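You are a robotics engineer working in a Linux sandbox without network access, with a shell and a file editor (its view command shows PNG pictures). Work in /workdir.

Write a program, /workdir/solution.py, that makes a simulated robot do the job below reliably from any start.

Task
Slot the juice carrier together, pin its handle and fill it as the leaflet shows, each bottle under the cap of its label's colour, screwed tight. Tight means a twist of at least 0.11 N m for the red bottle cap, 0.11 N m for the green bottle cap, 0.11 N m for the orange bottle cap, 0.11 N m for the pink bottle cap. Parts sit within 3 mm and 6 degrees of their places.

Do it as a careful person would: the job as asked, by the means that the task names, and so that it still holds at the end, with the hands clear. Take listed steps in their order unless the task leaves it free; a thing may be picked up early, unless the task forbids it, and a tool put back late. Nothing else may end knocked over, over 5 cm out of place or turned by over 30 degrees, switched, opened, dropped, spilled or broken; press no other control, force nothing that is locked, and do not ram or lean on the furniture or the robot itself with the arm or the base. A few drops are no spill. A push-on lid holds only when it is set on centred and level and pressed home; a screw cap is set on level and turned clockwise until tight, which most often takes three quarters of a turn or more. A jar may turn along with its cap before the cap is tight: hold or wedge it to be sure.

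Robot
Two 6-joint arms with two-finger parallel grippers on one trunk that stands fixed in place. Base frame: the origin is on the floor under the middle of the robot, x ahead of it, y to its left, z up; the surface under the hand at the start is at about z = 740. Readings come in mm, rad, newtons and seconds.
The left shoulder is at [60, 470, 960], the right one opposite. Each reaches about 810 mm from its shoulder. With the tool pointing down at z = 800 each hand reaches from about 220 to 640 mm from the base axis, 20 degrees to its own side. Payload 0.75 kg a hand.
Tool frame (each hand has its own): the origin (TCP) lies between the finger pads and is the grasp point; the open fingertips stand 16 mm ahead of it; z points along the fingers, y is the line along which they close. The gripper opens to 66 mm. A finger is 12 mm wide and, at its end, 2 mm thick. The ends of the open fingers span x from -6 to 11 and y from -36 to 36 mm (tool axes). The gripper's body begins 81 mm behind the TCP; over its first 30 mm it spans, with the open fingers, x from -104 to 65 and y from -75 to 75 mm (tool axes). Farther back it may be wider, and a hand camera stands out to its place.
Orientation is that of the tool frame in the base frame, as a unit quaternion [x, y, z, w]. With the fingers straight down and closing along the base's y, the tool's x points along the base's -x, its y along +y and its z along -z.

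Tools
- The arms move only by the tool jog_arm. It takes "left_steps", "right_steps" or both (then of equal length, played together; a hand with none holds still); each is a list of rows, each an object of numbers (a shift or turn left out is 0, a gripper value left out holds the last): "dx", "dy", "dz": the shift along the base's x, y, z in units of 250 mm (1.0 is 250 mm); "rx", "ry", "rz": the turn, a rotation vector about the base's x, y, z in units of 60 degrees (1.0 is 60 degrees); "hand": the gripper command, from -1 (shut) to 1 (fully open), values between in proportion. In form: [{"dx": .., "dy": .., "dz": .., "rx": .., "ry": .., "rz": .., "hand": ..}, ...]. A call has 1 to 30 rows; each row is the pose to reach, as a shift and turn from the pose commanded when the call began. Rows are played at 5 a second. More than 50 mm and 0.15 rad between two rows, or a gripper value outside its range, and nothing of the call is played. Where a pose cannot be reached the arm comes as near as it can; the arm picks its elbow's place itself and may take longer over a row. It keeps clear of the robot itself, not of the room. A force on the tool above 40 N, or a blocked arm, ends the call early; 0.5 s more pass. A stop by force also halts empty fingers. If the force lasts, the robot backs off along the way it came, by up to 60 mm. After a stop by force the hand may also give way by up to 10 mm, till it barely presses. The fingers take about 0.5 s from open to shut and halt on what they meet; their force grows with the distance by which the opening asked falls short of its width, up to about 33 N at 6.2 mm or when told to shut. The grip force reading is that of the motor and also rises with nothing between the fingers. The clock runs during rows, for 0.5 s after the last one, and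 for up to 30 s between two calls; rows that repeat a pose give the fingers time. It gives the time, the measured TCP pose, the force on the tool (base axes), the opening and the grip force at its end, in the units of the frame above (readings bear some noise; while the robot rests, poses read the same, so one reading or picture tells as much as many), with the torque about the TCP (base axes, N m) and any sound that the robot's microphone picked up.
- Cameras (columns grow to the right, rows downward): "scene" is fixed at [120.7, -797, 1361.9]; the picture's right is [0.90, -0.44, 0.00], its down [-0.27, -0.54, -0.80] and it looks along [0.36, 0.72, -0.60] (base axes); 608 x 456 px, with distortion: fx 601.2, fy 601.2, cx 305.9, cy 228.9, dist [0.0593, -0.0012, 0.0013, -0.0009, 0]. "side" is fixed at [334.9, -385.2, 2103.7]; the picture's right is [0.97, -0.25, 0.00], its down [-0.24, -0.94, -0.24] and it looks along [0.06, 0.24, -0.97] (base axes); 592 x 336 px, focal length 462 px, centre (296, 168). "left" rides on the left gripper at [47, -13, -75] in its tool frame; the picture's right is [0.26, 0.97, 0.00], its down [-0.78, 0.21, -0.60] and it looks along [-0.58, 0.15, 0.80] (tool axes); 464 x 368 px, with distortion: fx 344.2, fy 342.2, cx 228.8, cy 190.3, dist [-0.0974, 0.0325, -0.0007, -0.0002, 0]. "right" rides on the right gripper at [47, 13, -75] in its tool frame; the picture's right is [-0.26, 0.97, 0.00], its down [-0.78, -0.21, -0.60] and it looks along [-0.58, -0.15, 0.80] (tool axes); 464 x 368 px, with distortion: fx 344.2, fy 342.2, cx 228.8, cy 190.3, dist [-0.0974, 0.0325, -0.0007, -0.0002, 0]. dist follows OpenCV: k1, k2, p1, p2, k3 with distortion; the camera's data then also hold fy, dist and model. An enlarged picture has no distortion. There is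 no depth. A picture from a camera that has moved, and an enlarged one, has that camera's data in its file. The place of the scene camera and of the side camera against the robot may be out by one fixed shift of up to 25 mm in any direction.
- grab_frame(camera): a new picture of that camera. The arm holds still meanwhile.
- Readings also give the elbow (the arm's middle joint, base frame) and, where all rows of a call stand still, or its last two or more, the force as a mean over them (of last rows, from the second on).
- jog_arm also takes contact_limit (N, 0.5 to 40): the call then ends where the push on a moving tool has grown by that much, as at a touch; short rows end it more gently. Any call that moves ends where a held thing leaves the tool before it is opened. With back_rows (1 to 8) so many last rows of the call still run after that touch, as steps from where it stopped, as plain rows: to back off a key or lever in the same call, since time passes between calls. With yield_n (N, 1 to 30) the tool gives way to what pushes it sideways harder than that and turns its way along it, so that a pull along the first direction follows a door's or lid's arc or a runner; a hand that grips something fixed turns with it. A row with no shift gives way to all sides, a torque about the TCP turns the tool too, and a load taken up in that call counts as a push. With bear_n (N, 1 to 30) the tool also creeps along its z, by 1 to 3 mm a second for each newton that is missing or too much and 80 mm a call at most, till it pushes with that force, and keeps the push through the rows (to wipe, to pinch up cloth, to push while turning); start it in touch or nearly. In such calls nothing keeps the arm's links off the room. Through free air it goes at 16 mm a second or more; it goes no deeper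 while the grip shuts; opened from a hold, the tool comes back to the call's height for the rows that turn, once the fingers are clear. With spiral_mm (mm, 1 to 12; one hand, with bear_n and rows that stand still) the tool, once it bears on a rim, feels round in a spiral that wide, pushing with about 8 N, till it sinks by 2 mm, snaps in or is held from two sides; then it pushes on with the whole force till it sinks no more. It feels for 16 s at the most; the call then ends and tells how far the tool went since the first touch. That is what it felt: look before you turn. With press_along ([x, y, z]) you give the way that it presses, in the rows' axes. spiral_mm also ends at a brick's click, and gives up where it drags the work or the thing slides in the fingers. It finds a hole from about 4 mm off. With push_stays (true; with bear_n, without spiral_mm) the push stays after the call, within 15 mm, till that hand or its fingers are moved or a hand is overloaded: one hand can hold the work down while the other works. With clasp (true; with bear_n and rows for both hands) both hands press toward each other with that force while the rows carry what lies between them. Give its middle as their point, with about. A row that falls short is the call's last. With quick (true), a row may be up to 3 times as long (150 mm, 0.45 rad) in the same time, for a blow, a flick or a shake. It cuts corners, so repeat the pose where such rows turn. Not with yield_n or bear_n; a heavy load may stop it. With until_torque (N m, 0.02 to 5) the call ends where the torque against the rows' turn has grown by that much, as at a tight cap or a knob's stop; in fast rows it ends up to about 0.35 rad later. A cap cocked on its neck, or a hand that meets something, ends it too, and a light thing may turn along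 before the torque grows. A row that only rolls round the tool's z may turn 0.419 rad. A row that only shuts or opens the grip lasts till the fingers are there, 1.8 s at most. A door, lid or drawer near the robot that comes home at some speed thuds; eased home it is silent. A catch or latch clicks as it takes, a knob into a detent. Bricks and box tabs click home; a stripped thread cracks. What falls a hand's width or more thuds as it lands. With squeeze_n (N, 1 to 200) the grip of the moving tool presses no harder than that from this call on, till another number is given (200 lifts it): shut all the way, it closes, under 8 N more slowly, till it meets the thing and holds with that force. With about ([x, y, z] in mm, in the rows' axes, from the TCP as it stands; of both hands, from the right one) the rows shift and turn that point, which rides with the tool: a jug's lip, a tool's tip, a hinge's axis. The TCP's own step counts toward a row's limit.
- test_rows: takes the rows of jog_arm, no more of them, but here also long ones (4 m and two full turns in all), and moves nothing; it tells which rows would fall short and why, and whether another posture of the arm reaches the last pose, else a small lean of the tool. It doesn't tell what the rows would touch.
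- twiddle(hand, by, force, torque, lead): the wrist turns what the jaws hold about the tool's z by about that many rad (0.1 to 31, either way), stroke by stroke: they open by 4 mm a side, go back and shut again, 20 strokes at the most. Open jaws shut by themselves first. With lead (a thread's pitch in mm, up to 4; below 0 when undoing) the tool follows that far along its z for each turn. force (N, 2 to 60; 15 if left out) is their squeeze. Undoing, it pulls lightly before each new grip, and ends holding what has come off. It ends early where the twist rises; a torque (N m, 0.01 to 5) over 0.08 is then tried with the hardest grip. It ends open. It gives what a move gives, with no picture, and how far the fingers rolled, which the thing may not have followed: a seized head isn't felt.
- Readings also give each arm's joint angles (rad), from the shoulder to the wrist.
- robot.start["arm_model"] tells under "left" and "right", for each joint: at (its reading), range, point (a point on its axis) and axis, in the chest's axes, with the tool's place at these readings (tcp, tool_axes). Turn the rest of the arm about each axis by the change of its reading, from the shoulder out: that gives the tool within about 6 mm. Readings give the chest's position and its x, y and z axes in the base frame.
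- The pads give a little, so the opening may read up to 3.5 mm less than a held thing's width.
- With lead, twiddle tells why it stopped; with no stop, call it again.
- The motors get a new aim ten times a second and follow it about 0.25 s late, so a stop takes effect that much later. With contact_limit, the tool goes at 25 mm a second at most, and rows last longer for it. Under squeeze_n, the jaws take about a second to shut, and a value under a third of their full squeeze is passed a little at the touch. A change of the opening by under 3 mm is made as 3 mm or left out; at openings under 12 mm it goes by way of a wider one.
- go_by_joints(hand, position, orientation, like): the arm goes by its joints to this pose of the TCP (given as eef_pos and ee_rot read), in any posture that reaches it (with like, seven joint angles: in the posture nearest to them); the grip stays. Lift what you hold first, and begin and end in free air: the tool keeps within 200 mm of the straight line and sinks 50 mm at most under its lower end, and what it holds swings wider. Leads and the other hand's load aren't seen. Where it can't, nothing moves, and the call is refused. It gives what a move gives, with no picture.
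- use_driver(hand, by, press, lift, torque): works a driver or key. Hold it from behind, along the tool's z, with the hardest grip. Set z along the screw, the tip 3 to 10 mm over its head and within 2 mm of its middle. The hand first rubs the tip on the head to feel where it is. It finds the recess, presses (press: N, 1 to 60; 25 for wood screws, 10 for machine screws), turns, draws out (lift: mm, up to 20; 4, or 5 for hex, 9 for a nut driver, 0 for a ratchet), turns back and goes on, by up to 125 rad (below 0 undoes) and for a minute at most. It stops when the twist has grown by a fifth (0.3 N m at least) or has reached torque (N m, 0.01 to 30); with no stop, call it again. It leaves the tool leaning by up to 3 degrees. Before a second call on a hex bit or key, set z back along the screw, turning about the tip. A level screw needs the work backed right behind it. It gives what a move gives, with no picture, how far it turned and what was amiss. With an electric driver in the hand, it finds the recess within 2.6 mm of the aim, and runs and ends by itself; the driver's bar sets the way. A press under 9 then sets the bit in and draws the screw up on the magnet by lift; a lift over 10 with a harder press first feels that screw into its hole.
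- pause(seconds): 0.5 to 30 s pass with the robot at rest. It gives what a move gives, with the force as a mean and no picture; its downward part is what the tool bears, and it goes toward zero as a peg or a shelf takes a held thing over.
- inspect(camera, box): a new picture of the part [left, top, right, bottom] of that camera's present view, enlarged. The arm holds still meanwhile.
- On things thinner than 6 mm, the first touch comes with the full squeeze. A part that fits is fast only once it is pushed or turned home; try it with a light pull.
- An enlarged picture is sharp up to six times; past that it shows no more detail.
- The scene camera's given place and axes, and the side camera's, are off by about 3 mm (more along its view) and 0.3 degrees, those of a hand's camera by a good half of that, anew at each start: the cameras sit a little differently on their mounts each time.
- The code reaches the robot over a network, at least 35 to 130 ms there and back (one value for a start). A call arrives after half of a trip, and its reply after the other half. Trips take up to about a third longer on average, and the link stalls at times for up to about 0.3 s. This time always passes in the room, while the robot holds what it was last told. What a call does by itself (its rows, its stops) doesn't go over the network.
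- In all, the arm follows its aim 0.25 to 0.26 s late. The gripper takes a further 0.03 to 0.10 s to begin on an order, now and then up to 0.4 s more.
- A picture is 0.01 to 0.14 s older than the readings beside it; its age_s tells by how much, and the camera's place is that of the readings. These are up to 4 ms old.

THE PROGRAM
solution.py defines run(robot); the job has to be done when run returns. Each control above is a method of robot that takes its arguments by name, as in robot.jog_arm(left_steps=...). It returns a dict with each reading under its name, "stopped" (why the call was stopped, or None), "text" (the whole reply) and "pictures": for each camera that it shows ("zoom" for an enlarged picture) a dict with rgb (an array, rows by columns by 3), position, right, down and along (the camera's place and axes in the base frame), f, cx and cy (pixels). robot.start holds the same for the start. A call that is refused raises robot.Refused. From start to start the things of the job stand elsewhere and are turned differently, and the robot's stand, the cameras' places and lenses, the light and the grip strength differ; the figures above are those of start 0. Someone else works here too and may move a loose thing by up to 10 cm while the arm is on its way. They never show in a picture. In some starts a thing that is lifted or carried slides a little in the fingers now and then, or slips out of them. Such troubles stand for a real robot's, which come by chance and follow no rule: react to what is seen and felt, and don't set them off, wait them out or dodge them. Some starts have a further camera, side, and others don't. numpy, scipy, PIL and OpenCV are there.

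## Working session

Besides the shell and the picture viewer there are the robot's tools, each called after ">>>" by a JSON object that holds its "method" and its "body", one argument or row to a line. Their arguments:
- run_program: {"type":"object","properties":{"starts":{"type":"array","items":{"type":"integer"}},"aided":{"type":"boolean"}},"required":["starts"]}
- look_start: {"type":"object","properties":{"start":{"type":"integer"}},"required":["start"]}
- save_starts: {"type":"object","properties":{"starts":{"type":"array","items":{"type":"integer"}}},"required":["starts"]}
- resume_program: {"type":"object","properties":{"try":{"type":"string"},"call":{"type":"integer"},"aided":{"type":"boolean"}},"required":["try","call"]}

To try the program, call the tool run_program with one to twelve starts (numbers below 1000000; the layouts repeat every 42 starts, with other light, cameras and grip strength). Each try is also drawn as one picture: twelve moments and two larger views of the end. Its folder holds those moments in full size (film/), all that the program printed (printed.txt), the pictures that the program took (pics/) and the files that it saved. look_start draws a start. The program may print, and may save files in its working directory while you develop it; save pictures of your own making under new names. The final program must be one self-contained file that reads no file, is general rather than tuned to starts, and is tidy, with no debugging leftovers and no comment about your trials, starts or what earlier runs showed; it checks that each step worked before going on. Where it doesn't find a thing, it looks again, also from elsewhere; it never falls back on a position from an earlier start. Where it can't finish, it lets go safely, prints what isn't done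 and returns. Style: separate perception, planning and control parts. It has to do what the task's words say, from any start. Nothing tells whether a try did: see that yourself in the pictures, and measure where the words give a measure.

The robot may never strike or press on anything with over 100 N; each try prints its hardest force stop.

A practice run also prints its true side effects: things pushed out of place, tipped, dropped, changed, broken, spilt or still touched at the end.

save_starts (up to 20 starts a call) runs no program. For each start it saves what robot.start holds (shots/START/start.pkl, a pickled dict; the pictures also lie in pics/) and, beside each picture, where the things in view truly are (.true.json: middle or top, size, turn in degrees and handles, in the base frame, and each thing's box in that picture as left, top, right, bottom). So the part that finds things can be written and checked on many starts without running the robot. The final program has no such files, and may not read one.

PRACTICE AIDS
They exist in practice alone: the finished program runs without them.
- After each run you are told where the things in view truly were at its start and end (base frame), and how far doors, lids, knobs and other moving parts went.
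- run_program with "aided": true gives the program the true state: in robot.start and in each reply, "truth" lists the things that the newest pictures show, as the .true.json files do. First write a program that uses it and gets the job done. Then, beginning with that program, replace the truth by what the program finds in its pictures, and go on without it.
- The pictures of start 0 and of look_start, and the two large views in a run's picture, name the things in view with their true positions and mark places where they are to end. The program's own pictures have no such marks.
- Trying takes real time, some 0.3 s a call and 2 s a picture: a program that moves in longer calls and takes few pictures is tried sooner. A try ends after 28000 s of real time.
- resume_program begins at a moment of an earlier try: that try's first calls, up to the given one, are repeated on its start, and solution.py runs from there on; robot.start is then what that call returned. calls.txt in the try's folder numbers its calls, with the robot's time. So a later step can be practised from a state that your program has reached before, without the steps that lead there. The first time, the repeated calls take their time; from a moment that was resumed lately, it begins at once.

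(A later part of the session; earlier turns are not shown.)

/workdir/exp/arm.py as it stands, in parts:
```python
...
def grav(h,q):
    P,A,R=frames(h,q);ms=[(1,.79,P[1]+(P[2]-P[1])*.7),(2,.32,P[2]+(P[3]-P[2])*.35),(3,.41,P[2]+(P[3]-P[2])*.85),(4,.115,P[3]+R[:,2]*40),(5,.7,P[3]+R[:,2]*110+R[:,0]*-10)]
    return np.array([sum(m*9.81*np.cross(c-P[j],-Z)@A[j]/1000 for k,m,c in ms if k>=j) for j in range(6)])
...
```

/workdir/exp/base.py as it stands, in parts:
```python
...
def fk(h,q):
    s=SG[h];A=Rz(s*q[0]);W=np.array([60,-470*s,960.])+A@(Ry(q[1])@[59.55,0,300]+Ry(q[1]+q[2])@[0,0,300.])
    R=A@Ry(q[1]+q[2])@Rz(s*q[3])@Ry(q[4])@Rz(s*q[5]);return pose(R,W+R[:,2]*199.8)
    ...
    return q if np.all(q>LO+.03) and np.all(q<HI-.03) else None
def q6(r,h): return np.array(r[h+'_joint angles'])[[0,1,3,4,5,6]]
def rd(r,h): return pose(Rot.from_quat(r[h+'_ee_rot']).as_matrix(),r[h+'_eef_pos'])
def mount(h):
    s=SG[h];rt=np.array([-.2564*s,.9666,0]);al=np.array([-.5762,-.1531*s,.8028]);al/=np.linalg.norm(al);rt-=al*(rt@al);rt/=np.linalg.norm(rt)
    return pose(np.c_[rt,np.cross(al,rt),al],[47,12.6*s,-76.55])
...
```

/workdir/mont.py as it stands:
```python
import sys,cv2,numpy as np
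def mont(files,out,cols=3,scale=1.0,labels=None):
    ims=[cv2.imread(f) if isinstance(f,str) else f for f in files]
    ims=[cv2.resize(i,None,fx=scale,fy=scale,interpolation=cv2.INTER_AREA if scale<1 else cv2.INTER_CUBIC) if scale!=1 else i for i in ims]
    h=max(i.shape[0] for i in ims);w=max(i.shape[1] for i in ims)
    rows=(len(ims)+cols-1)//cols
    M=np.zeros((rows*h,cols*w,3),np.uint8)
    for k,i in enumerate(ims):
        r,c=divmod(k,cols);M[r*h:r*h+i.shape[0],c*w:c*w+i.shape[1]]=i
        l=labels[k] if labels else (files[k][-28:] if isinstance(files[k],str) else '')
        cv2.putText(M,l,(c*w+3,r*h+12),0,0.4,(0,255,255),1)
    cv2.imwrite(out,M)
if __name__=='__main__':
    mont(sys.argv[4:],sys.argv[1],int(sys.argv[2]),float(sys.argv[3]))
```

```bash
mkdir -p /workdir/src && cd /workdir && cat > src/a_geometry.py <<'E'
"""Builds the juice carrier, pins its handle, fills it and screws the caps on.

Parts of this file: geometry, models, perception, planning, control, the job.
Lengths are in mm, angles in rad, forces in N.  A pose is a 4 x 4 matrix.
"""
import itertools

import cv2
import numpy as np
from scipy.spatial import ConvexHull
from scipy.spatial.transform import Rotation

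# ======================================================================== geometry

X, Y, Z = np.eye(3)
DEG = np.pi / 180
TABLE = 740.0
SIDES = {'left': -1, 'right': 1}
OTHER = {'left': 'right', 'right': 'left'}


def unit(v):
    return v / (np.linalg.norm(v, axis=-1, keepdims=True) + 1e-12)


def wrap(angle, period=2 * np.pi):
    return (angle + period / 2) % period - period / 2


def rot(v):
    """Rotation matrix of a rotation vector."""
    return cv2.Rodrigues(np.asarray(v, float))[0]


def rotvec(R):
    return Rotation.from_matrix(R).as_rotvec()


def pose(R, p):
    T = np.eye(4)
    T[:3, :3], T[:3, 3] = R, p
    return T


def shift(*p):
    return pose(np.eye(3), np.ravel(p))


def spin(v):
    return pose(rot(v), 0)


def flat(x, y, yaw=0.0, z=TABLE):
    return pose(rot(Z * yaw), [x, y, z])


def inv(T):
    return pose(T[:3, :3].T, -T[:3, :3].T @ T[:3, 3])


def apply(T, points):
    return np.asarray(points) @ T[:3, :3].T + T[:3, 3]


def twist(x):
    return pose(rot(x[3:]), x[:3])


def untwist(T):
    return np.r_[T[:3, 3], rotvec(T[:3, :3])]


def yaw_of(T):
    return np.arctan2(T[1, 0], T[0, 0])


def lean_of(T):
    return np.arccos(np.clip(T[2, 2], -1, 1))


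def gap(A, B):
    return np.linalg.norm(A[:3, 3] - B[:3, 3])


def between(A, B, t):
    R = rot(t * rotvec(B[:3, :3] @ A[:3, :3].T)) @ A[:3, :3]
    return pose(R, A[:3, 3] + t * (B[:3, 3] - A[:3, 3]))


DOWN = spin(Y * np.pi)


def pointing(azimuth, tilt, roll=0.0):
    """Tool turned from straight down so that it points out towards an azimuth."""
    return spin(Z * azimuth) @ spin(-Y * tilt) @ DOWN @ spin(Z * roll)


class Chain:
    """Kinematics and weight of one arm."""

    UPPER = np.array([59.55, 0, 300])
    FORE = 300.0
    HAND = 199.8
    REACH = np.linalg.norm(UPPER) + FORE
    LOW = np.array([-3.054, -1.815, 0.035, -3.054, -1.833, -3.054])
    HIGH = np.array([3.054, 1.222, 3.107, 3.054, 2.199, 3.054])

    def __init__(self, side):
        self.sign = s = SIDES[side]
        self.shoulder = np.array([60.0, -470.0 * s, 960.0])
        along = unit(np.array([-.5762, -.1531 * s, .8028]))
        down = unit(np.cross(along, [-.2564 * s, .9666, 0]))
        self.mount = pose(np.c_[np.cross(down, along), down, along], [47, 12.6 * s, -76.55])

    def links(self, q):
        """Points on the joint axes, the axes, and the tool's pose."""
        s = self.sign
        waist = rot(Z * s * q[0])
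        elbow = self.shoulder + waist @ rot(Y * q[1]) @ self.UPPER
        fore = waist @ rot(Y * (q[1] + q[2]))
        wrist = elbow + fore[:, 2] * self.FORE
        rolled = fore @ rot(Z * s * q[3])
        R = rolled @ rot(Y * q[4]) @ rot(Z * s * q[5])
        points = np.array([self.shoulder, self.shoulder, elbow, wrist, wrist, wrist])
        axes = np.array([s * Z, waist[:, 1], waist[:, 1], s * fore[:, 2], rolled[:, 1], s * R[:, 2]])
        return points, axes, pose(R, wrist + R[:, 2] * self.HAND)

    def tool(self, q):
        return self.links(q)[2]

    def jacobian(self, q):
        points, axes, T = self.links(q)
        return np.c_[np.cross(axes, T[:3, 3] - points), axes].T

    def weight(self, q):
        """Joint torques (N m) from the arm's own weight."""
        points, axes, T = self.links(q)
        shoulder, elbow, wrist = points[1:4]
        masses = [(1, .79, .3 * shoulder + .7 * elbow), (2, .32, .65 * elbow + .35 * wrist),
                  (3, .41, .15 * elbow + .85 * wrist), (4, .115, wrist + T[:3, 2] * 40),
                  (5, .7, wrist + T[:3, 2] * 110 - T[:3, 0] * 10)]
        levers = np.cross(axes, Z)
        return sum((np.arange(6) <= last) * mass * 9.81e-3 * ((centre - points) * levers).sum(1)
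                   for last, mass, centre in masses)

    def solve(self, T, spare=2.0, margin=0.03):
        """Joint angles for a tool pose, or None where it is out of reach."""
        s, a, b = self.sign, self.REACH - self.FORE, self.FORE
        w = T[:3, 3] - T[:3, 2] * self.HAND - self.shoulder
        d = np.linalg.norm(w)
        if not 150 < d < self.REACH - spare:
            return None
        azimuth, slope = np.arctan2(w[1], w[0]), np.arctan2(np.hypot(w[0], w[1]), w[2])
        upper = slope - np.arccos((a * a + d * d - b * b) / (2 * a * d))
        upper -= np.arctan2(self.UPPER[0], self.UPPER[2])
        fore = slope + np.arccos((b * b + d * d - a * a) / (2 * b * d))
        M = (rot(Z * azimuth) @ rot(Y * fore)).T @ T[:3, :3]
        q = np.array([s * azimuth, upper, fore - upper, s * np.arctan2(M[1, 2], M[0, 2]),
                      np.arccos(np.clip(M[2, 2], -1, 1)), s * np.arctan2(M[2, 1], -M[2, 0])])
        return q if np.all((q > self.LOW + margin) & (q < self.HIGH - margin)) else None

    def joints_read(self, reply, side):
        """Joint angles from a reply, sharpened by its finer reading of the tool's pose."""
        q = np.array(reply[side + '_joint angles'])[[0, 1, 3, 4, 5, 6]]
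        T = self.tool(q)
        R = Rotation.from_quat(reply[side + '_ee_rot']).as_matrix()
        miss = np.r_[reply[side + '_eef_pos'] - T[:3, 3], rotvec(R @ T[:3, :3].T)]
        trust = 1 / np.repeat([.12, .0015], 3)
        J = self.jacobian(q) * trust[:, None]
        return q + np.linalg.solve(J.T @ J + np.eye(6) / .00065 ** 2, J.T @ (miss * trust))

    def looking_at(self, target, azimuth, tilt, distance, roll=0.0):
        """Tool pose that brings a point into the part of the picture above the fingers."""
        T = pointing(azimuth, tilt, roll)
        sight = self.mount[:3, :3] @ unit(np.array([0, -.26, 1]))
        return shift(target - T[:3, :3] @ (self.mount[:3, 3] + distance * sight)) @ T


CHAINS = {side: Chain(side) for side in SIDES}
E
cat > exp/c1.py <<'E'
import pickle
def run(robot):
    rng=np.random.default_rng(1);log=[];moves=[]
    st={'r':robot.start}
    cmd={h:CHAINS[h].tool(CHAINS[h].joints_read(robot.start,h)) for h in SIDES}
    def keep(r): return {k:v for k,v in r.items() if k not in('pictures','arm_model')}
    def joints(h,T):
        q=CHAINS[h].solve(T);st['r']=robot.go_by_joints(hand=h,position=T[:3,3].tolist(),orientation=Rotation.from_matrix(T[:3,:3]).as_quat().tolist(),like=np.insert(q,2,0).tolist());cmd[h]=T;moves.append((h,'j',[q],keep(st['r'])))
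    def path(h,q1,step=45,hold=0):
        c=CHAINS[h];q0=c.solve(cmd[h],0,0)
        for n in range(1,200):
            Ts=[c.tool(q0+(q1-q0)*k/n) for k in range(n+1)]
            if all(gap(a,b)<step and np.linalg.norm(rotvec(a[:3,:3]@b[:3,:3].T))<.14*step/45 for a,b in zip(Ts,Ts[1:])): break
        Ts=Ts[1:]+Ts[-1:]*hold
        for i in range(0,len(Ts),30):
            C=cmd[h];rows=[dict(zip(('dx','dy','dz','rx','ry','rz'),np.r_[(T[:3,3]-C[:3,3])/250,rotvec(T[:3,:3]@C[:3,:3].T)/(60*DEG)].tolist())) for T in Ts[i:i+30]]
            st['r']=robot.jog_arm(**{h+'_steps':rows});cmd[h]=Ts[i:i+30][-1];moves.append((h,step,[c.solve(T,0,0) for T in Ts[i:i+30]],keep(st['r'])))
            if st['r']['stopped']: print('stopped',st['r']['stopped'])
    def snap(cam,tag,box=None):
        try: r=robot.grab_frame(camera=cam) if box is None else robot.inspect(camera=cam,box=box)
        except robot.Refused as e: print(e);return
        p=dict(r['pictures'][cam if box is None else 'zoom']);p['png']=cv2.imencode('.png',p.pop('rgb'))[1];p.update(cam=cam,tag=tag,r=keep(st['r']),reply=keep(r));log.append(p);return r
    T={}
    for t in robot.start['truth']: T[t['name']]=t
    park={h:shift(230,-400*s,1040)@pointing(.4*s,.2) for h,s in SIDES.items()}
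    for h in SIDES: joints(h,park[h])
    for cam in('scene','side'):
        r=snap(cam,'fixed')
        if r:
            for t in r['truth']: T[t['name']]=t
    F=np.array(T['carrier floor']['centre'])*1.;F[2]=754
    for h,s in SIDES.items():
        c=CHAINS[h]
        for x,y,az,tilt,d in [(480,330,.1,.25,430),(600,120,.45,.35,450),(420,40,.75,.2,430),(290,120,.9,0,400)] if h=='left' else [(430,400,.0,.2,430),(620,300,.2,.35,450),(560,100,.5,.3,450),(400,100,.8,.15,430),(290,200,.8,0,400)]:
            path(h,c.solve(c.looking_at(np.array([x,-s*y,750.]),az*s,tilt,d)));snap(h,'survey')
        az0=np.arctan2(*(F-c.shoulder)[1::-1]);C=[]
        while len(C)<150:
            G=c.looking_at(F,az0+rng.uniform(-1,1),rng.uniform(-.2,.8),rng.uniform(260,440),rng.uniform(-.8,.8));q=c.solve(G,15,.2)
            if q is not None and q[4]>.35 and abs(q[3])<1.4 and G[2,3]>930: C.append(q)
        pick=[C[0]]
        while len(pick)<9: pick.append(max(C,key=lambda q:min(np.linalg.norm((q-p)*[2,2,1.5,1,1,.5]) for p in pick)))
        while pick:
            q0=c.solve(cmd[h],0,0);k=int(np.argmin([np.abs(q-q0).max() for q in pick]));path(h,pick.pop(k));snap(h,'calib')
        for k in range(3):
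            path(h,c.solve(shift([(330,-s*100,960),(430,-s*130,970),(300,-s*250,950)][k])@pointing(s*(.9,.3,1.5)[k],(0,.5,.3)[k])))
            for d in[(0,0,-20),(0,0,-3),(3,0,0),(0,6,0),(0,-8,0),(-8,0,0),(0,0,12)]: path(h,c.solve(shift(d)@cmd[h]),step=8)
        path(h,c.solve(park[h]))
    pickle.dump(dict(log=log,moves=moves,truth=robot.start['truth']),open('log.pkl','wb'))
E
cat src/a_geometry.py exp/c1.py > solution.py
python3 - <<'E'
import sys;sys.path[:0]=['/workdir/exp','/workdir/src']
from a_geometry import *
import base
exec(open('/workdir/exp/arm.py').read(),base.__dict__)
for h,s in SIDES.items():
    c=CHAINS[h];q=np.array([.5,.3,1.2,.3,1.,.4]);print(abs(c.tool(q)-base.fk(h,q)).max(),c.solve(c.tool(q)),c.weight(q)-base.grav(h,q),abs(c.mount-base.mount(h)).max())
    for x,y,az,tilt,d in [(480,330,.1,.25,430),(600,120,.45,.35,450),(420,40,.75,.2,430),(290,120,.9,0,400)] if h=='left' else [(430,400,.0,.2,430),(620,300,.2,.35,450),(560,100,.5,.3,450),(400,100,.8,.15,430),(290,200,.8,0,400)]:
        T=c.looking_at(np.array([x,-s*y,750.]),az*s,tilt,d);print(T[:3,3],c.solve(T))
    print(c.solve(shift(230,-400*s,1040)@pointing(.4*s,.2)))
E
```

```text
5.684341886080802e-14 [0.5 0.3 1.2 0.3 1.  0.4] [ 0. -0. -0. -0. -0.  0.] 1.93300930817486e-12
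[ 292.9  319.8 1035.1] [ 0.7 -0.4  2.1 -0.1  1.3  0.6]
[ 383.3  190.5 1030.2] [ 0.8  0.   1.7 -0.1  1.1  0.3]
[ 275.5  135.2 1044. ] [ 1.   0.   1.6 -0.1  1.3  0.3]
[ 208.8  180.6 1044.3] [ 1.1 -0.1  1.8 -0.   1.5  0.2]
[ 0.4 -0.7  2.3  0.   1.4 -0. ]
5.684341886080802e-14 [0.5 0.3 1.2 0.3 1.  0.4] [ 0. -0. -0. -0. -0.  0.] 1.93300930817486e-12
[ 259.3 -371.2 1044. ] [ 0.6 -0.6  2.2 -0.1  1.4  0.6]
[ 392.5 -314.7 1030.2] [ 0.5 -0.2  1.9 -0.1  1.1  0.3]
[ 359.6 -174.4 1041.1] [ 0.8  0.   1.6 -0.1  1.2  0.3]
[ 270.8 -191.6 1052.2] [ 0.9 -0.1  1.8 -0.   1.4  0.1]
[ 203.1 -252.2 1044.3] [ 1.  -0.3  2.  -0.   1.5  0.2]
[ 0.4 -0.7  2.3  0.   1.4 -0. ]
```

>>> {"method": "run_program", "body": {
  "starts": [0,1,4,8,11,14,17,21,24,27,28,31],
  "aided": true
}}

```text
start 0: the program ran to its end; ended at 105 s after 108 calls; force stops 0; side effects: none; picture: runs/012_start0/film.png
truly, at the start (base frame, mm): carrier floor middle [427.0, -112.0, 762.0], turned -86.0 degrees; cross board middle [348.0, 137.0, 775.0], turned -93.0 degrees; cross board middle [382.0, 135.0, 775.0], turned -93.0 degrees; cross board middle [416.0, 134.0, 775.0], turned -93.0 degrees; side board middle [450.0, 132.0, 770.0], turned -93.0 degrees; side board middle [484.0, 130.0, 770.0], turned -93.0 degrees; handle board middle [518.0, 129.0, 814.0], turned -93.0 degrees; locking pin middle [284.0, 150.0, 748.0], turned 75.0 degrees; locking pin middle [274.0, 37.0, 748.0], turned 81.0 degrees; pomegranate juice bottle middle [376.0, -278.0, 788.0], turned -139.0 degrees; apple juice bottle middle [569.0, -172.0, 788.0], turned -121.0 degrees; orange juice bottle middle [645.0, -298.0, 788.0], turned 25.0 degrees; raspberry juice bottle middle [543.0, -253.0, 788.0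], turned -7.0 degrees; red bottle cap middle [309.0, -254.0, 747.0], turned 153.0 degrees; green bottle cap middle [612.0, -416.0, 747.0], turned 26.0 degrees; orange bottle cap middle [253.0, -120.0, 747.0], turned 63.0 degrees
truly, at the end (base frame, mm): carrier floor middle [427.0, -112.0, 762.0], turned -86.0 degrees; cross board middle [348.0, 137.0, 775.0], turned -93.0 degrees; cross board middle [382.0, 135.0, 775.0], turned -93.0 degrees; cross board middle [416.0, 134.0, 775.0], turned -93.0 degrees; side board middle [450.0, 132.0, 770.0], turned -93.0 degrees; side board middle [484.0, 130.0, 770.0], turned -93.0 degrees; handle board middle [518.0, 129.0, 814.0], turned -93.0 degrees; locking pin middle [284.0, 150.0, 748.0], turned 75.0 degrees; locking pin middle [274.0, 37.0, 748.0], turned 81.0 degrees; pomegranate juice bottle middle [376.0, -278.0, 788.0], turned -139.0 degrees; apple juice bottle middle [569.0, -172.0, 788.0], turned -121.0 degrees; orange juice bottle middle [645.0, -298.0, 788.0], turned 25.0 degrees; raspberry juice bottle middle [543.0, -253.0, 788.0], turned -7.0 degrees; red bottle cap middle [309.0, -254.0, 747.0], turned 153.0 degrees; green bottle cap middle [612.0, -416.0, 747.0], turned 26.0 degrees; orange bottle cap middle [253.0, -120.0, 747.0], turned 63.0 degrees

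start 1: the program ran to its end; ended at 108 s after 108 calls; force stops 0; side effects: none; picture: runs/012_start1/film.png
truly, at the start (base frame, mm): carrier floor middle [565.0, 24.0, 762.0], turned 175.0 degrees; cross board middle [441.0, 222.0, 775.0], turned -88.0 degrees; cross board middle [475.0, 223.0, 775.0], turned -88.0 degrees; cross board middle [509.0, 224.0, 775.0], turned -88.0 degrees; side board middle [543.0, 225.0, 770.0], turned -88.0 degrees; side board middle [577.0, 227.0, 770.0], turned -88.0 degrees; handle board middle [611.0, 228.0, 814.0], turned -88.0 degrees; locking pin middle [357.0, 299.0, 748.0], turned -111.0 degrees; locking pin middle [309.0, 201.0, 748.0], turned 138.0 degrees; pomegranate juice bottle middle [485.0, -231.0, 788.0], turned 14.0 degrees; apple juice bottle middle [616.0, -128.0, 788.0], turned -133.0 degrees; orange juice bottle middle [439.0, -137.0, 788.0], turned 79.0 degrees; raspberry juice bottle middle [306.0, 40.0, 788.0], turned -117.0 degrees; red bottle cap middle [324.0, -164.0, 747.0], turned -6.0 degrees; green bottle cap middle [385.0, 4.0, 747.0], turned 106.0 degrees; orange bottle cap middle [666.0, -252.0, 747.0], turned 138.0 degrees
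truly, at the end (base frame, mm): carrier floor middle [565.0, 24.0, 762.0], turned 175.0 degrees; cross board middle [441.0, 222.0, 775.0], turned -88.0 degrees; cross board middle [475.0, 223.0, 775.0], turned -88.0 degrees; cross board middle [509.0, 224.0, 775.0], turned -88.0 degrees; side board middle [543.0, 225.0, 770.0], turned -88.0 degrees; side board middle [577.0, 227.0, 770.0], turned -88.0 degrees; handle board middle [611.0, 228.0, 814.0], turned -88.0 degrees; locking pin middle [357.0, 299.0, 748.0], turned -111.0 degrees; locking pin middle [309.0, 201.0, 748.0], turned 138.0 degrees; pomegranate juice bottle middle [485.0, -231.0, 788.0], turned 14.0 degrees; apple juice bottle middle [616.0, -128.0, 788.0], turned -133.0 degrees; orange juice bottle middle [439.0, -137.0, 788.0], turned 79.0 degrees; raspberry juice bottle middle [306.0, 40.0, 788.0], turned -117.0 degrees; red bottle cap middle [324.0, -164.0, 747.0], turned -6.0 degrees; green bottle cap middle [385.0, 4.0, 747.0], turned 106.0 degrees; orange bottle cap middle [666.0, -252.0, 747.0], turned 138.0 degrees

start 4: the program ran to its end; ended at 107 s after 108 calls; force stops 0; side effects: none; picture: runs/012_start4/film.png
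truly, at the start (base frame, mm): carrier floor middle [536.0, 85.0, 762.0], turned -171.0 degrees; cross board middle [379.0, 295.0, 775.0], turned -88.0 degrees; cross board middle [413.0, 296.0, 775.0], turned -88.0 degrees; cross board middle [447.0, 297.0, 775.0], turned -88.0 degrees; side board middle [481.0, 298.0, 770.0], turned -88.0 degrees; side board middle [515.0, 300.0, 770.0], turned -88.0 degrees; handle board middle [549.0, 301.0, 814.0], turned -88.0 degrees; locking pin middle [376.0, -40.0, 748.0], turned -22.0 degrees; locking pin middle [612.0, 268.0, 748.0], turned -178.0 degrees; pomegranate juice bottle middle [492.0, -87.0, 788.0], turned 176.0 degrees; apple juice bottle middle [321.0, 51.0, 788.0], turned -52.0 degrees; orange juice bottle middle [419.0, -109.0, 788.0], turned 164.0 degrees; raspberry juice bottle middle [609.0, -51.0, 788.0], turned -172.0 degrees; red bottle cap middle [537.0, -212.0, 747.0], turned 109.0 degrees; green bottle cap middle [346.0, -184.0, 747.0], turned -64.0 degrees; orange bottle cap middle [550.0, -87.0, 747.0], turned 45.0 degrees
truly, at the end (base frame, mm): carrier floor middle [536.0, 85.0, 762.0], turned -171.0 degrees; cross board middle [379.0, 295.0, 775.0], turned -88.0 degrees; cross board middle [413.0, 296.0, 775.0], turned -88.0 degrees; cross board middle [447.0, 297.0, 775.0], turned -88.0 degrees; side board middle [481.0, 298.0, 770.0], turned -88.0 degrees; side board middle [515.0, 300.0, 770.0], turned -88.0 degrees; handle board middle [549.0, 301.0, 814.0], turned -88.0 degrees; locking pin middle [376.0, -40.0, 748.0], turned -22.0 degrees; locking pin middle [612.0, 268.0, 748.0], turned -178.0 degrees; pomegranate juice bottle middle [492.0, -87.0, 788.0], turned 176.0 degrees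; apple juice bottle middle [321.0, 51.0, 788.0], turned -52.0 degrees; orange juice bottle middle [419.0, -109.0, 788.0], turned 164.0 degrees; raspberry juice bottle middle [609.0, -51.0, 788.0], turned -172.0 degrees; red bottle cap middle [537.0, -212.0, 747.0], turned 109.0 degrees; green bottle cap middle [346.0, -184.0, 747.0], turned -64.0 degrees; orange bottle cap middle [550.0, -87.0, 747.0], turned 45.0 degrees

start 8: the program ran to its end; ended at 107 s after 108 calls; force stops 0; side effects: none; picture: runs/012_start8/film.png
truly, at the start (base frame, mm): carrier floor middle [469.0, -43.0, 762.0], turned -86.0 degrees; cross board middle [315.0, 185.0, 775.0], turned -91.0 degrees; cross board middle [349.0, 184.0, 775.0], turned -91.0 degrees; cross board middle [383.0, 184.0, 775.0], turned -91.0 degrees; side board middle [417.0, 183.0, 770.0], turned -91.0 degrees; side board middle [451.0, 183.0, 770.0], turned -91.0 degrees; handle board middle [485.0, 182.0, 814.0], turned -91.0 degrees; locking pin middle [485.0, -210.0, 748.0], turned -103.0 degrees; locking pin middle [444.0, -309.0, 748.0], turned 177.0 degrees; pomegranate juice bottle middle [676.0, -253.0, 788.0], turned 17.0 degrees; apple juice bottle middle [576.0, -237.0, 788.0], turned -136.0 degrees; orange juice bottle middle [532.0, -348.0, 788.0], turned -14.0 degrees; raspberry juice bottle middle [379.0, -343.0, 788.0], turned 50.0 degrees; red bottle cap middle [314.0, -162.0, 747.0], turned 115.0 degrees; green bottle cap middle [605.0, 83.0, 747.0], turned -88.0 degrees; orange bottle cap middle [546.0, 103.0, 747.0], turned 96.0 degrees
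truly, at the end (base frame, mm): carrier floor middle [469.0, -43.0, 762.0], turned -86.0 degrees; cross board middle [315.0, 185.0, 775.0], turned -91.0 degrees; cross board middle [349.0, 184.0, 775.0], turned -91.0 degrees; cross board middle [383.0, 184.0, 775.0], turned -91.0 degrees; side board middle [417.0, 183.0, 770.0], turned -91.0 degrees; side board middle [451.0, 183.0, 770.0], turned -91.0 degrees; handle board middle [485.0, 182.0, 814.0], turned -91.0 degrees; locking pin middle [485.0, -210.0, 748.0], turned -103.0 degrees; locking pin middle [444.0, -309.0, 748.0], turned 177.0 degrees; pomegranate juice bottle middle [676.0, -253.0, 788.0], turned 17.0 degrees; apple juice bottle middle [576.0, -237.0, 788.0], turned -136.0 degrees; orange juice bottle middle [532.0, -348.0, 788.0], turned -14.0 degrees; raspberry juice bottle middle [379.0, -343.0, 788.0], turned 50.0 degrees; red bottle cap middle [314.0, -162.0, 747.0], turned 115.0 degrees; green bottle cap middle [605.0, 83.0, 747.0], turned -88.0 degrees; orange bottle cap middle [546.0, 103.0, 747.0], turned 96.0 degrees

start 11: the program ran to its end; ended at 121 s after 108 calls; force stops 0; side effects: none; picture: runs/012_start11/film.png
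truly, at the start (base frame, mm): carrier floor middle [370.0, 49.0, 762.0], turned -92.0 degrees; cross board middle [328.0, 294.0, 775.0], turned -87.0 degrees; cross board middle [362.0, 296.0, 775.0], turned -87.0 degrees; cross board middle [396.0, 297.0, 775.0], turned -87.0 degrees; side board middle [430.0, 299.0, 770.0], turned -87.0 degrees; side board middle [464.0, 300.0, 770.0], turned -87.0 degrees; handle board middle [498.0, 302.0, 814.0], turned -87.0 degrees; locking pin middle [262.0, -114.0, 748.0], turned -131.0 degrees; locking pin middle [232.0, 134.0, 748.0], turned -92.0 degrees; pomegranate juice bottle middle [301.0, -178.0, 788.0], turned 109.0 degrees; apple juice bottle middle [512.0, 98.0, 788.0], turned -169.0 degrees; orange juice bottle middle [489.0, -219.0, 788.0], turned -115.0 degrees; raspberry juice bottle middle [396.0, -177.0, 788.0], turned -52.0 degrees; red bottle cap middle [447.0, -115.0, 747.0], turned -19.0 degrees; green bottle cap middle [520.0, -148.0, 747.0], turned -144.0 degrees; orange bottle cap middle [580.0, -142.0, 747.0], turned 58.0 degrees
truly, at the end (base frame, mm): carrier floor middle [370.0, 49.0, 762.0], turned -92.0 degrees; cross board middle [328.0, 294.0, 775.0], turned -87.0 degrees; cross board middle [362.0, 296.0, 775.0], turned -87.0 degrees; cross board middle [396.0, 297.0, 775.0], turned -87.0 degrees; side board middle [430.0, 299.0, 770.0], turned -87.0 degrees; side board middle [464.0, 300.0, 770.0], turned -87.0 degrees; handle board middle [498.0, 302.0, 814.0], turned -87.0 degrees; locking pin middle [262.0, -114.0, 748.0], turned -131.0 degrees; locking pin middle [232.0, 134.0, 748.0], turned -92.0 degrees; pomegranate juice bottle middle [301.0, -178.0, 788.0], turned 109.0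 degrees; apple juice bottle middle [512.0, 98.0, 788.0], turned -169.0 degrees; orange juice bottle middle [489.0, -219.0, 788.0], turned -115.0 degrees; raspberry juice bottle middle [396.0, -177.0, 788.0], turned -52.0 degrees; red bottle cap middle [447.0, -115.0, 747.0], turned -19.0 degrees; green bottle cap middle [520.0, -148.0, 747.0], turned -144.0 degrees; orange bottle cap middle [580.0, -142.0, 747.0], turned 58.0 degrees

start 14: the program ran to its end; ended at 112 s after 108 calls; force stops 0; side effects: none; picture: runs/012_start14/film.png
truly, at the start (base frame, mm): carrier floor middle [569.0, -98.0, 762.0], turned -117.0 degrees; cross board middle [442.0, 193.0, 775.0], turned -90.0 degrees; cross board middle [476.0, 193.0, 775.0], turned -90.0 degrees; cross board middle [510.0, 193.0, 775.0], turned -90.0 degrees; side board middle [544.0, 192.0, 770.0], turned -90.0 degrees; side board middle [578.0, 192.0, 770.0], turned -90.0 degrees; handle board middle [612.0, 192.0, 814.0], turned -90.0 degrees; locking pin middle [368.0, 126.0, 748.0], turned -119.0 degrees; locking pin middle [437.0, 55.0, 748.0], turned -103.0 degrees; pomegranate juice bottle middle [638.0, -273.0, 788.0], turned -170.0 degrees; apple juice bottle middle [509.0, -273.0, 788.0], turned -165.0 degrees; orange juice bottle middle [560.0, -345.0, 788.0], turned -108.0 degrees; raspberry juice bottle middle [444.0, -270.0, 788.0], turned -178.0 degrees; red bottle cap middle [386.0, -202.0, 747.0], turned 39.0 degrees; green bottle cap middle [369.0, -323.0, 747.0], turned 93.0 degrees; orange bottle cap middle [623.0, -350.0, 747.0], turned 163.0 degrees
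truly, at the end (base frame, mm): carrier floor middle [569.0, -98.0, 762.0], turned -117.0 degrees; cross board middle [442.0, 193.0, 775.0], turned -90.0 degrees; cross board middle [476.0, 193.0, 775.0], turned -90.0 degrees; cross board middle [510.0, 193.0, 775.0], turned -90.0 degrees; side board middle [544.0, 192.0, 770.0], turned -90.0 degrees; side board middle [578.0, 192.0, 770.0], turned -90.0 degrees; handle board middle [612.0, 192.0, 814.0], turned -90.0 degrees; locking pin middle [368.0, 126.0, 748.0], turned -119.0 degrees; locking pin middle [437.0, 55.0, 748.0], turned -103.0 degrees; pomegranate juice bottle middle [638.0, -273.0, 788.0], turned -170.0 degrees; apple juice bottle middle [509.0, -273.0, 788.0], turned -165.0 degrees; orange juice bottle middle [560.0, -345.0, 788.0], turned -108.0 degrees; raspberry juice bottle middle [444.0, -270.0, 788.0], turned -178.0 degrees; red bottle cap middle [386.0, -202.0, 747.0], turned 39.0 degrees; green bottle cap middle [369.0, -323.0, 747.0], turned 93.0 degrees; orange bottle cap middle [623.0, -350.0, 747.0], turned 163.0 degrees

start 17: the program ran to its end; ended at 106 s after 108 calls; force stops 0; side effects: none; picture: runs/012_start17/film.png
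truly, at the start (base frame, mm): carrier floor middle [486.0, -137.0, 762.0], turned -93.0 degrees; cross board middle [410.0, 92.0, 775.0], turned -91.0 degrees; cross board middle [444.0, 91.0, 775.0], turned -91.0 degrees; cross board middle [478.0, 91.0, 775.0], turned -91.0 degrees; side board middle [512.0, 90.0, 770.0], turned -91.0 degrees; side board middle [546.0, 90.0, 770.0], turned -91.0 degrees; handle board middle [580.0, 89.0, 814.0], turned -91.0 degrees; locking pin middle [372.0, -522.0, 748.0], turned -174.0 degrees; locking pin middle [416.0, -367.0, 748.0], turned -102.0 degrees; pomegranate juice bottle middle [293.0, -298.0, 788.0], turned 172.0 degrees; apple juice bottle middle [587.0, -371.0, 788.0], turned 40.0 degrees; orange juice bottle middle [369.0, -116.0, 788.0], turned -108.0 degrees; raspberry juice bottle middle [637.0, -152.0, 788.0], turned -178.0 degrees; red bottle cap middle [694.0, -435.0, 747.0], turned -102.0 degrees; green bottle cap middle [549.0, -453.0, 747.0], turned 144.0 degrees; orange bottle cap middle [606.0, -293.0, 747.0], turned 50.0 degrees
truly, at the end (base frame, mm): carrier floor middle [486.0, -137.0, 762.0], turned -93.0 degrees; cross board middle [410.0, 92.0, 775.0], turned -91.0 degrees; cross board middle [444.0, 91.0, 775.0], turned -91.0 degrees; cross board middle [478.0, 91.0, 775.0], turned -91.0 degrees; side board middle [512.0, 90.0, 770.0], turned -91.0 degrees; side board middle [546.0, 90.0, 770.0], turned -91.0 degrees; handle board middle [580.0, 89.0, 814.0], turned -91.0 degrees; locking pin middle [372.0, -522.0, 748.0], turned -174.0 degrees; locking pin middle [416.0, -367.0, 748.0], turned -102.0 degrees; pomegranate juice bottle middle [293.0, -298.0, 788.0], turned 172.0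 degrees; apple juice bottle middle [587.0, -371.0, 788.0], turned 40.0 degrees; orange juice bottle middle [369.0, -116.0, 788.0], turned -108.0 degrees; raspberry juice bottle middle [637.0, -152.0, 788.0], turned -178.0 degrees; red bottle cap middle [694.0, -435.0, 747.0], turned -102.0 degrees; green bottle cap middle [549.0, -453.0, 747.0], turned 144.0 degrees; orange bottle cap middle [606.0, -293.0, 747.0], turned 50.0 degrees

start 21: the program ran to its end; ended at 116 s after 108 calls; force stops 0; side effects: none; picture: runs/012_start21/film.png
truly, at the start (base frame, mm): carrier floor middle [393.0, -103.0, 762.0], turned -93.0 degrees; cross board middle [295.0, 147.0, 775.0], turned -93.0 degrees; cross board middle [329.0, 145.0, 775.0], turned -93.0 degrees; cross board middle [363.0, 144.0, 775.0], turned -93.0 degrees; side board middle [397.0, 142.0, 770.0], turned -93.0 degrees; side board middle [431.0, 141.0, 770.0], turned -93.0 degrees; handle board middle [465.0, 139.0, 814.0], turned -93.0 degrees; locking pin middle [381.0, -278.0, 748.0], turned 166.0 degrees; locking pin middle [488.0, -267.0, 748.0], turned 117.0 degrees; pomegranate juice bottle middle [322.0, -299.0, 788.0], turned 113.0 degrees; apple juice bottle middle [510.0, -127.0, 788.0], turned 99.0 degrees; orange juice bottle middle [593.0, -74.0, 788.0], turned -58.0 degrees; raspberry juice bottle middle [594.0, -157.0, 788.0], turned -146.0 degrees; red bottle cap middle [262.0, -3.0, 747.0], turned -23.0 degrees; green bottle cap middle [251.0, -221.0, 747.0], turned 54.0 degrees; orange bottle cap middle [487.0, -406.0, 747.0], turned -176.0 degrees
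truly, at the end (base frame, mm): carrier floor middle [393.0, -103.0, 762.0], turned -93.0 degrees; cross board middle [295.0, 147.0, 775.0], turned -93.0 degrees; cross board middle [329.0, 145.0, 775.0], turned -93.0 degrees; cross board middle [363.0, 144.0, 775.0], turned -93.0 degrees; side board middle [397.0, 142.0, 770.0], turned -93.0 degrees; side board middle [431.0, 141.0, 770.0], turned -93.0 degrees; handle board middle [465.0, 139.0, 814.0], turned -93.0 degrees; locking pin middle [381.0, -278.0, 748.0], turned 166.0 degrees; locking pin middle [488.0, -267.0, 748.0], turned 117.0 degrees; pomegranate juice bottle middle [322.0, -299.0, 788.0], turned 113.0 degrees; apple juice bottle middle [510.0, -127.0, 788.0], turned 99.0 degrees; orange juice bottle middle [593.0, -74.0, 788.0], turned -58.0 degrees; raspberry juice bottle middle [594.0, -157.0, 788.0], turned -146.0 degrees; red bottle cap middle [262.0, -3.0, 747.0], turned -23.0 degrees; green bottle cap middle [251.0, -221.0, 747.0], turned 54.0 degrees; orange bottle cap middle [487.0, -406.0, 747.0], turned -176.0 degrees

start 24: the program ran to its end; ended at 111 s after 108 calls; force stops 0; side effects: none; picture: runs/012_start24/film.png
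truly, at the start (base frame, mm): carrier floor middle [419.0, -63.0, 762.0], turned -162.0 degrees; cross board middle [307.0, 153.0, 775.0], turned -80.0 degrees; cross board middle [340.0, 159.0, 775.0], turned -80.0 degrees; cross board middle [374.0, 165.0, 775.0], turned -80.0 degrees; side board middle [407.0, 171.0, 770.0], turned -80.0 degrees; side board middle [441.0, 177.0, 770.0], turned -80.0 degrees; handle board middle [474.0, 183.0, 814.0], turned -80.0 degrees; locking pin middle [230.0, 120.0, 748.0], turned 163.0 degrees; locking pin middle [234.0, -256.0, 748.0], turned 89.0 degrees; pomegranate juice bottle middle [332.0, -369.0, 788.0], turned 159.0 degrees; apple juice bottle middle [485.0, -310.0, 788.0], turned 9.0 degrees; orange juice bottle middle [527.0, -413.0, 788.0], turned -135.0 degrees; raspberry juice bottle middle [644.0, -300.0, 788.0], turned -100.0 degrees; red bottle cap middle [266.0, -199.0, 747.0], turned 80.0 degrees; green bottle cap middle [210.0, -83.0, 747.0], turned 95.0 degrees; orange bottle cap middle [251.0, -300.0, 747.0], turned 57.0 degrees
truly, at the end (base frame, mm): carrier floor middle [419.0, -63.0, 762.0], turned -162.0 degrees; cross board middle [307.0, 153.0, 775.0], turned -80.0 degrees; cross board middle [340.0, 159.0, 775.0], turned -80.0 degrees; cross board middle [374.0, 165.0, 775.0], turned -80.0 degrees; side board middle [407.0, 171.0, 770.0], turned -80.0 degrees; side board middle [441.0, 177.0, 770.0], turned -80.0 degrees; handle board middle [474.0, 183.0, 814.0], turned -80.0 degrees; locking pin middle [230.0, 120.0, 748.0], turned 163.0 degrees; locking pin middle [234.0, -256.0, 748.0], turned 89.0 degrees; pomegranate juice bottle middle [332.0, -369.0, 788.0], turned 159.0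 degrees; apple juice bottle middle [485.0, -310.0, 788.0], turned 9.0 degrees; orange juice bottle middle [527.0, -413.0, 788.0], turned -135.0 degrees; raspberry juice bottle middle [644.0, -300.0, 788.0], turned -100.0 degrees; red bottle cap middle [266.0, -199.0, 747.0], turned 80.0 degrees; green bottle cap middle [210.0, -83.0, 747.0], turned 95.0 degrees; orange bottle cap middle [251.0, -300.0, 747.0], turned 57.0 degrees

start 27: the program ran to its end; ended at 110 s after 108 calls; force stops 0; side effects: none; picture: runs/012_start27/film.png
truly, at the start (base frame, mm): carrier floor middle [433.0, 80.0, 762.0], turned -95.0 degrees; cross board middle [334.0, 338.0, 775.0], turned -86.0 degrees; cross board middle [368.0, 340.0, 775.0], turned -86.0 degrees; cross board middle [402.0, 343.0, 775.0], turned -86.0 degrees; side board middle [436.0, 345.0, 770.0], turned -86.0 degrees; side board middle [470.0, 347.0, 770.0], turned -86.0 degrees; handle board middle [503.0, 350.0, 814.0], turned -86.0 degrees; locking pin middle [263.0, -49.0, 748.0], turned -103.0 degrees; locking pin middle [275.0, 93.0, 748.0], turned -72.0 degrees; pomegranate juice bottle middle [283.0, -227.0, 788.0], turned 171.0 degrees; apple juice bottle middle [341.0, -150.0, 788.0], turned 53.0 degrees; orange juice bottle middle [597.0, -263.0, 788.0], turned -16.0 degrees; raspberry juice bottle middle [562.0, -12.0, 788.0], turned -26.0 degrees; red bottle cap middle [424.0, -119.0, 747.0], turned -11.0 degrees; green bottle cap middle [571.0, 135.0, 747.0], turned -18.0 degrees; orange bottle cap middle [259.0, 12.0, 747.0], turned 153.0 degrees
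truly, at the end (base frame, mm): carrier floor middle [433.0, 80.0, 762.0], turned -95.0 degrees; cross board middle [334.0, 338.0, 775.0], turned -86.0 degrees; cross board middle [368.0, 340.0, 775.0], turned -86.0 degrees; cross board middle [402.0, 343.0, 775.0], turned -86.0 degrees; side board middle [436.0, 345.0, 770.0], turned -86.0 degrees; side board middle [470.0, 347.0, 770.0], turned -86.0 degrees; handle board middle [503.0, 350.0, 814.0], turned -86.0 degrees; locking pin middle [263.0, -49.0, 748.0], turned -103.0 degrees; locking pin middle [275.0, 93.0, 748.0], turned -72.0 degrees; pomegranate juice bottle middle [283.0, -227.0, 788.0], turned 171.0 degrees; apple juice bottle middle [341.0, -150.0, 788.0], turned 53.0 degrees; orange juice bottle middle [597.0, -263.0, 788.0], turned -16.0 degrees; raspberry juice bottle middle [562.0, -12.0, 788.0], turned -26.0 degrees; red bottle cap middle [424.0, -119.0, 747.0], turned -11.0 degrees; green bottle cap middle [571.0, 135.0, 747.0], turned -18.0 degrees; orange bottle cap middle [259.0, 12.0, 747.0], turned 153.0 degrees

start 28: the program ran to its end; ended at 111 s after 108 calls; force stops 0; side effects: none; picture: runs/012_start28/film.png
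truly, at the start (base frame, mm): carrier floor middle [434.0, 49.0, 762.0], turned 9.0 degrees; cross board middle [284.0, 298.0, 775.0], turned -93.0 degrees; cross board middle [318.0, 296.0, 775.0], turned -93.0 degrees; cross board middle [352.0, 295.0, 775.0], turned -93.0 degrees; side board middle [386.0, 293.0, 770.0], turned -93.0 degrees; side board middle [420.0, 292.0, 770.0], turned -93.0 degrees; handle board middle [454.0, 290.0, 814.0], turned -93.0 degrees; locking pin middle [234.0, 115.0, 748.0], turned 108.0 degrees; locking pin middle [555.0, 178.0, 748.0], turned 3.0 degrees; pomegranate juice bottle middle [387.0, -252.0, 788.0], turned 173.0 degrees; apple juice bottle middle [205.0, -118.0, 788.0], turned -106.0 degrees; orange juice bottle middle [458.0, -75.0, 788.0], turned -9.0 degrees; raspberry juice bottle middle [642.0, -140.0, 788.0], turned 143.0 degrees; red bottle cap middle [353.0, -117.0, 747.0], turned -91.0 degrees; green bottle cap middle [302.0, -188.0, 747.0], turned 83.0 degrees; orange bottle cap middle [567.0, -115.0, 747.0], turned -170.0 degrees
truly, at the end (base frame, mm): carrier floor middle [434.0, 49.0, 762.0], turned 9.0 degrees; cross board middle [284.0, 298.0, 775.0], turned -93.0 degrees; cross board middle [318.0, 296.0, 775.0], turned -93.0 degrees; cross board middle [352.0, 295.0, 775.0], turned -93.0 degrees; side board middle [386.0, 293.0, 770.0], turned -93.0 degrees; side board middle [420.0, 292.0, 770.0], turned -93.0 degrees; handle board middle [454.0, 290.0, 814.0], turned -93.0 degrees; locking pin middle [234.0, 115.0, 748.0], turned 108.0 degrees; locking pin middle [555.0, 178.0, 748.0], turned 3.0 degrees; pomegranate juice bottle middle [387.0, -252.0, 788.0], turned 173.0 degrees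; apple juice bottle middle [205.0, -118.0, 788.0], turned -106.0 degrees; orange juice bottle middle [458.0, -75.0, 788.0], turned -9.0 degrees; raspberry juice bottle middle [642.0, -140.0, 788.0], turned 143.0 degrees; red bottle cap middle [353.0, -117.0, 747.0], turned -91.0 degrees; green bottle cap middle [302.0, -188.0, 747.0], turned 83.0 degrees; orange bottle cap middle [567.0, -115.0, 747.0], turned -170.0 degrees

start 31: the program ran to its end; ended at 104 s after 108 calls; force stops 0; side effects: none; picture: runs/012_start31/film.png
truly, at the start (base frame, mm): carrier floor middle [483.0, -97.0, 762.0], turned -93.0 degrees; cross board middle [343.0, 142.0, 775.0], turned -90.0 degrees; cross board middle [377.0, 143.0, 775.0], turned -90.0 degrees; cross board middle [411.0, 143.0, 775.0], turned -90.0 degrees; side board middle [445.0, 143.0, 770.0], turned -90.0 degrees; side board middle [479.0, 143.0, 770.0], turned -90.0 degrees; handle board middle [513.0, 143.0, 814.0], turned -90.0 degrees; locking pin middle [351.0, -177.0, 748.0], turned -25.0 degrees; locking pin middle [483.0, -240.0, 748.0], turned 118.0 degrees; pomegranate juice bottle middle [532.0, -314.0, 788.0], turned -89.0 degrees; apple juice bottle middle [755.0, -352.0, 788.0], turned 60.0 degrees; orange juice bottle middle [363.0, -379.0, 788.0], turned -64.0 degrees; raspberry juice bottle middle [431.0, -359.0, 788.0], turned -42.0 degrees; red bottle cap middle [696.0, -322.0, 747.0], turned 13.0 degrees; green bottle cap middle [387.0, -276.0, 747.0], turned -78.0 degrees; orange bottle cap middle [618.0, -367.0, 747.0], turned -86.0 degrees
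truly, at the end (base frame, mm): carrier floor middle [483.0, -97.0, 762.0], turned -93.0 degrees; cross board middle [343.0, 142.0, 775.0], turned -90.0 degrees; cross board middle [377.0, 143.0, 775.0], turned -90.0 degrees; cross board middle [411.0, 143.0, 775.0], turned -90.0 degrees; side board middle [445.0, 143.0, 770.0], turned -90.0 degrees; side board middle [479.0, 143.0, 770.0], turned -90.0 degrees; handle board middle [513.0, 143.0, 814.0], turned -90.0 degrees; locking pin middle [351.0, -177.0, 748.0], turned -25.0 degrees; locking pin middle [483.0, -240.0, 748.0], turned 118.0 degrees; pomegranate juice bottle middle [532.0, -314.0, 788.0], turned -89.0 degrees; apple juice bottle middle [755.0, -352.0, 788.0], turned 60.0 degrees; orange juice bottle middle [363.0, -379.0, 788.0], turned -64.0 degrees; raspberry juice bottle middle [431.0, -359.0, 788.0], turned -42.0 degrees; red bottle cap middle [696.0, -322.0, 747.0], turned 13.0 degrees; green bottle cap middle [387.0, -276.0, 747.0], turned -78.0 degrees; orange bottle cap middle [618.0, -367.0, 747.0], turned -86.0 degrees
```

```bash
cd /workdir; ls runs; du -sh runs; df -h . | tail -1
```

```text
003_start0
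004_start0
005_start11
006_start11
007_start11
008_start11
009_start11
010_start11
011_start11
012_start0
012_start1
012_start11
012_start14
012_start17
012_start21
012_start24
012_start27
012_start28
012_start31
012_start4
012_start8
458M	runs
/dev/vda        252G  2.0G   80G   3% /
```

```bash
cd /workdir && cat > ld.py <<'E'
import pickle,sys,cv2,glob,numpy as np
sys.path[:0]=['/workdir/src']
from mont import mont
def load(run,start='*'):
    D=pickle.load(open(glob.glob(f'/workdir/runs/{run:03d}_start{start}/log.pkl')[0],'rb'))
    for p in (D['log'] if isinstance(D,dict) else D):
        if 'png' in p: p['rgb']=cv2.imdecode(p['png'],1)
    return D
def bgr(p): return np.ascontiguousarray(p['rgb'][:,:,::-1])
S12=[0,1,4,8,11,14,17,21,24,27,28,31]
np.set_printoptions(precision=2,suppress=True,linewidth=200)
E
python3 - <<'E'
from ld import *
D=load(12,17);L=D['log']
print(L[3]['reply'].keys(),[k for k in L[3] if k not in('png','rgb','r','reply')],L[3]['reply']['text'][:300])
mont([cv2.resize(bgr(p),(464,368)) for p in L if p['tag']!='calib']+[bgr(p) for p in L if p['tag']=='calib'][::4],'v/a.png',4,1)
E
```

```text
dict_keys(['stopped', 'text', 'taken', 'truth']) ['position', 'right', 'down', 'along', 'f', 'cx', 'cy', 'fy', 'dist', 'model', 'age_s', 'cam', 'tag'] taken
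```

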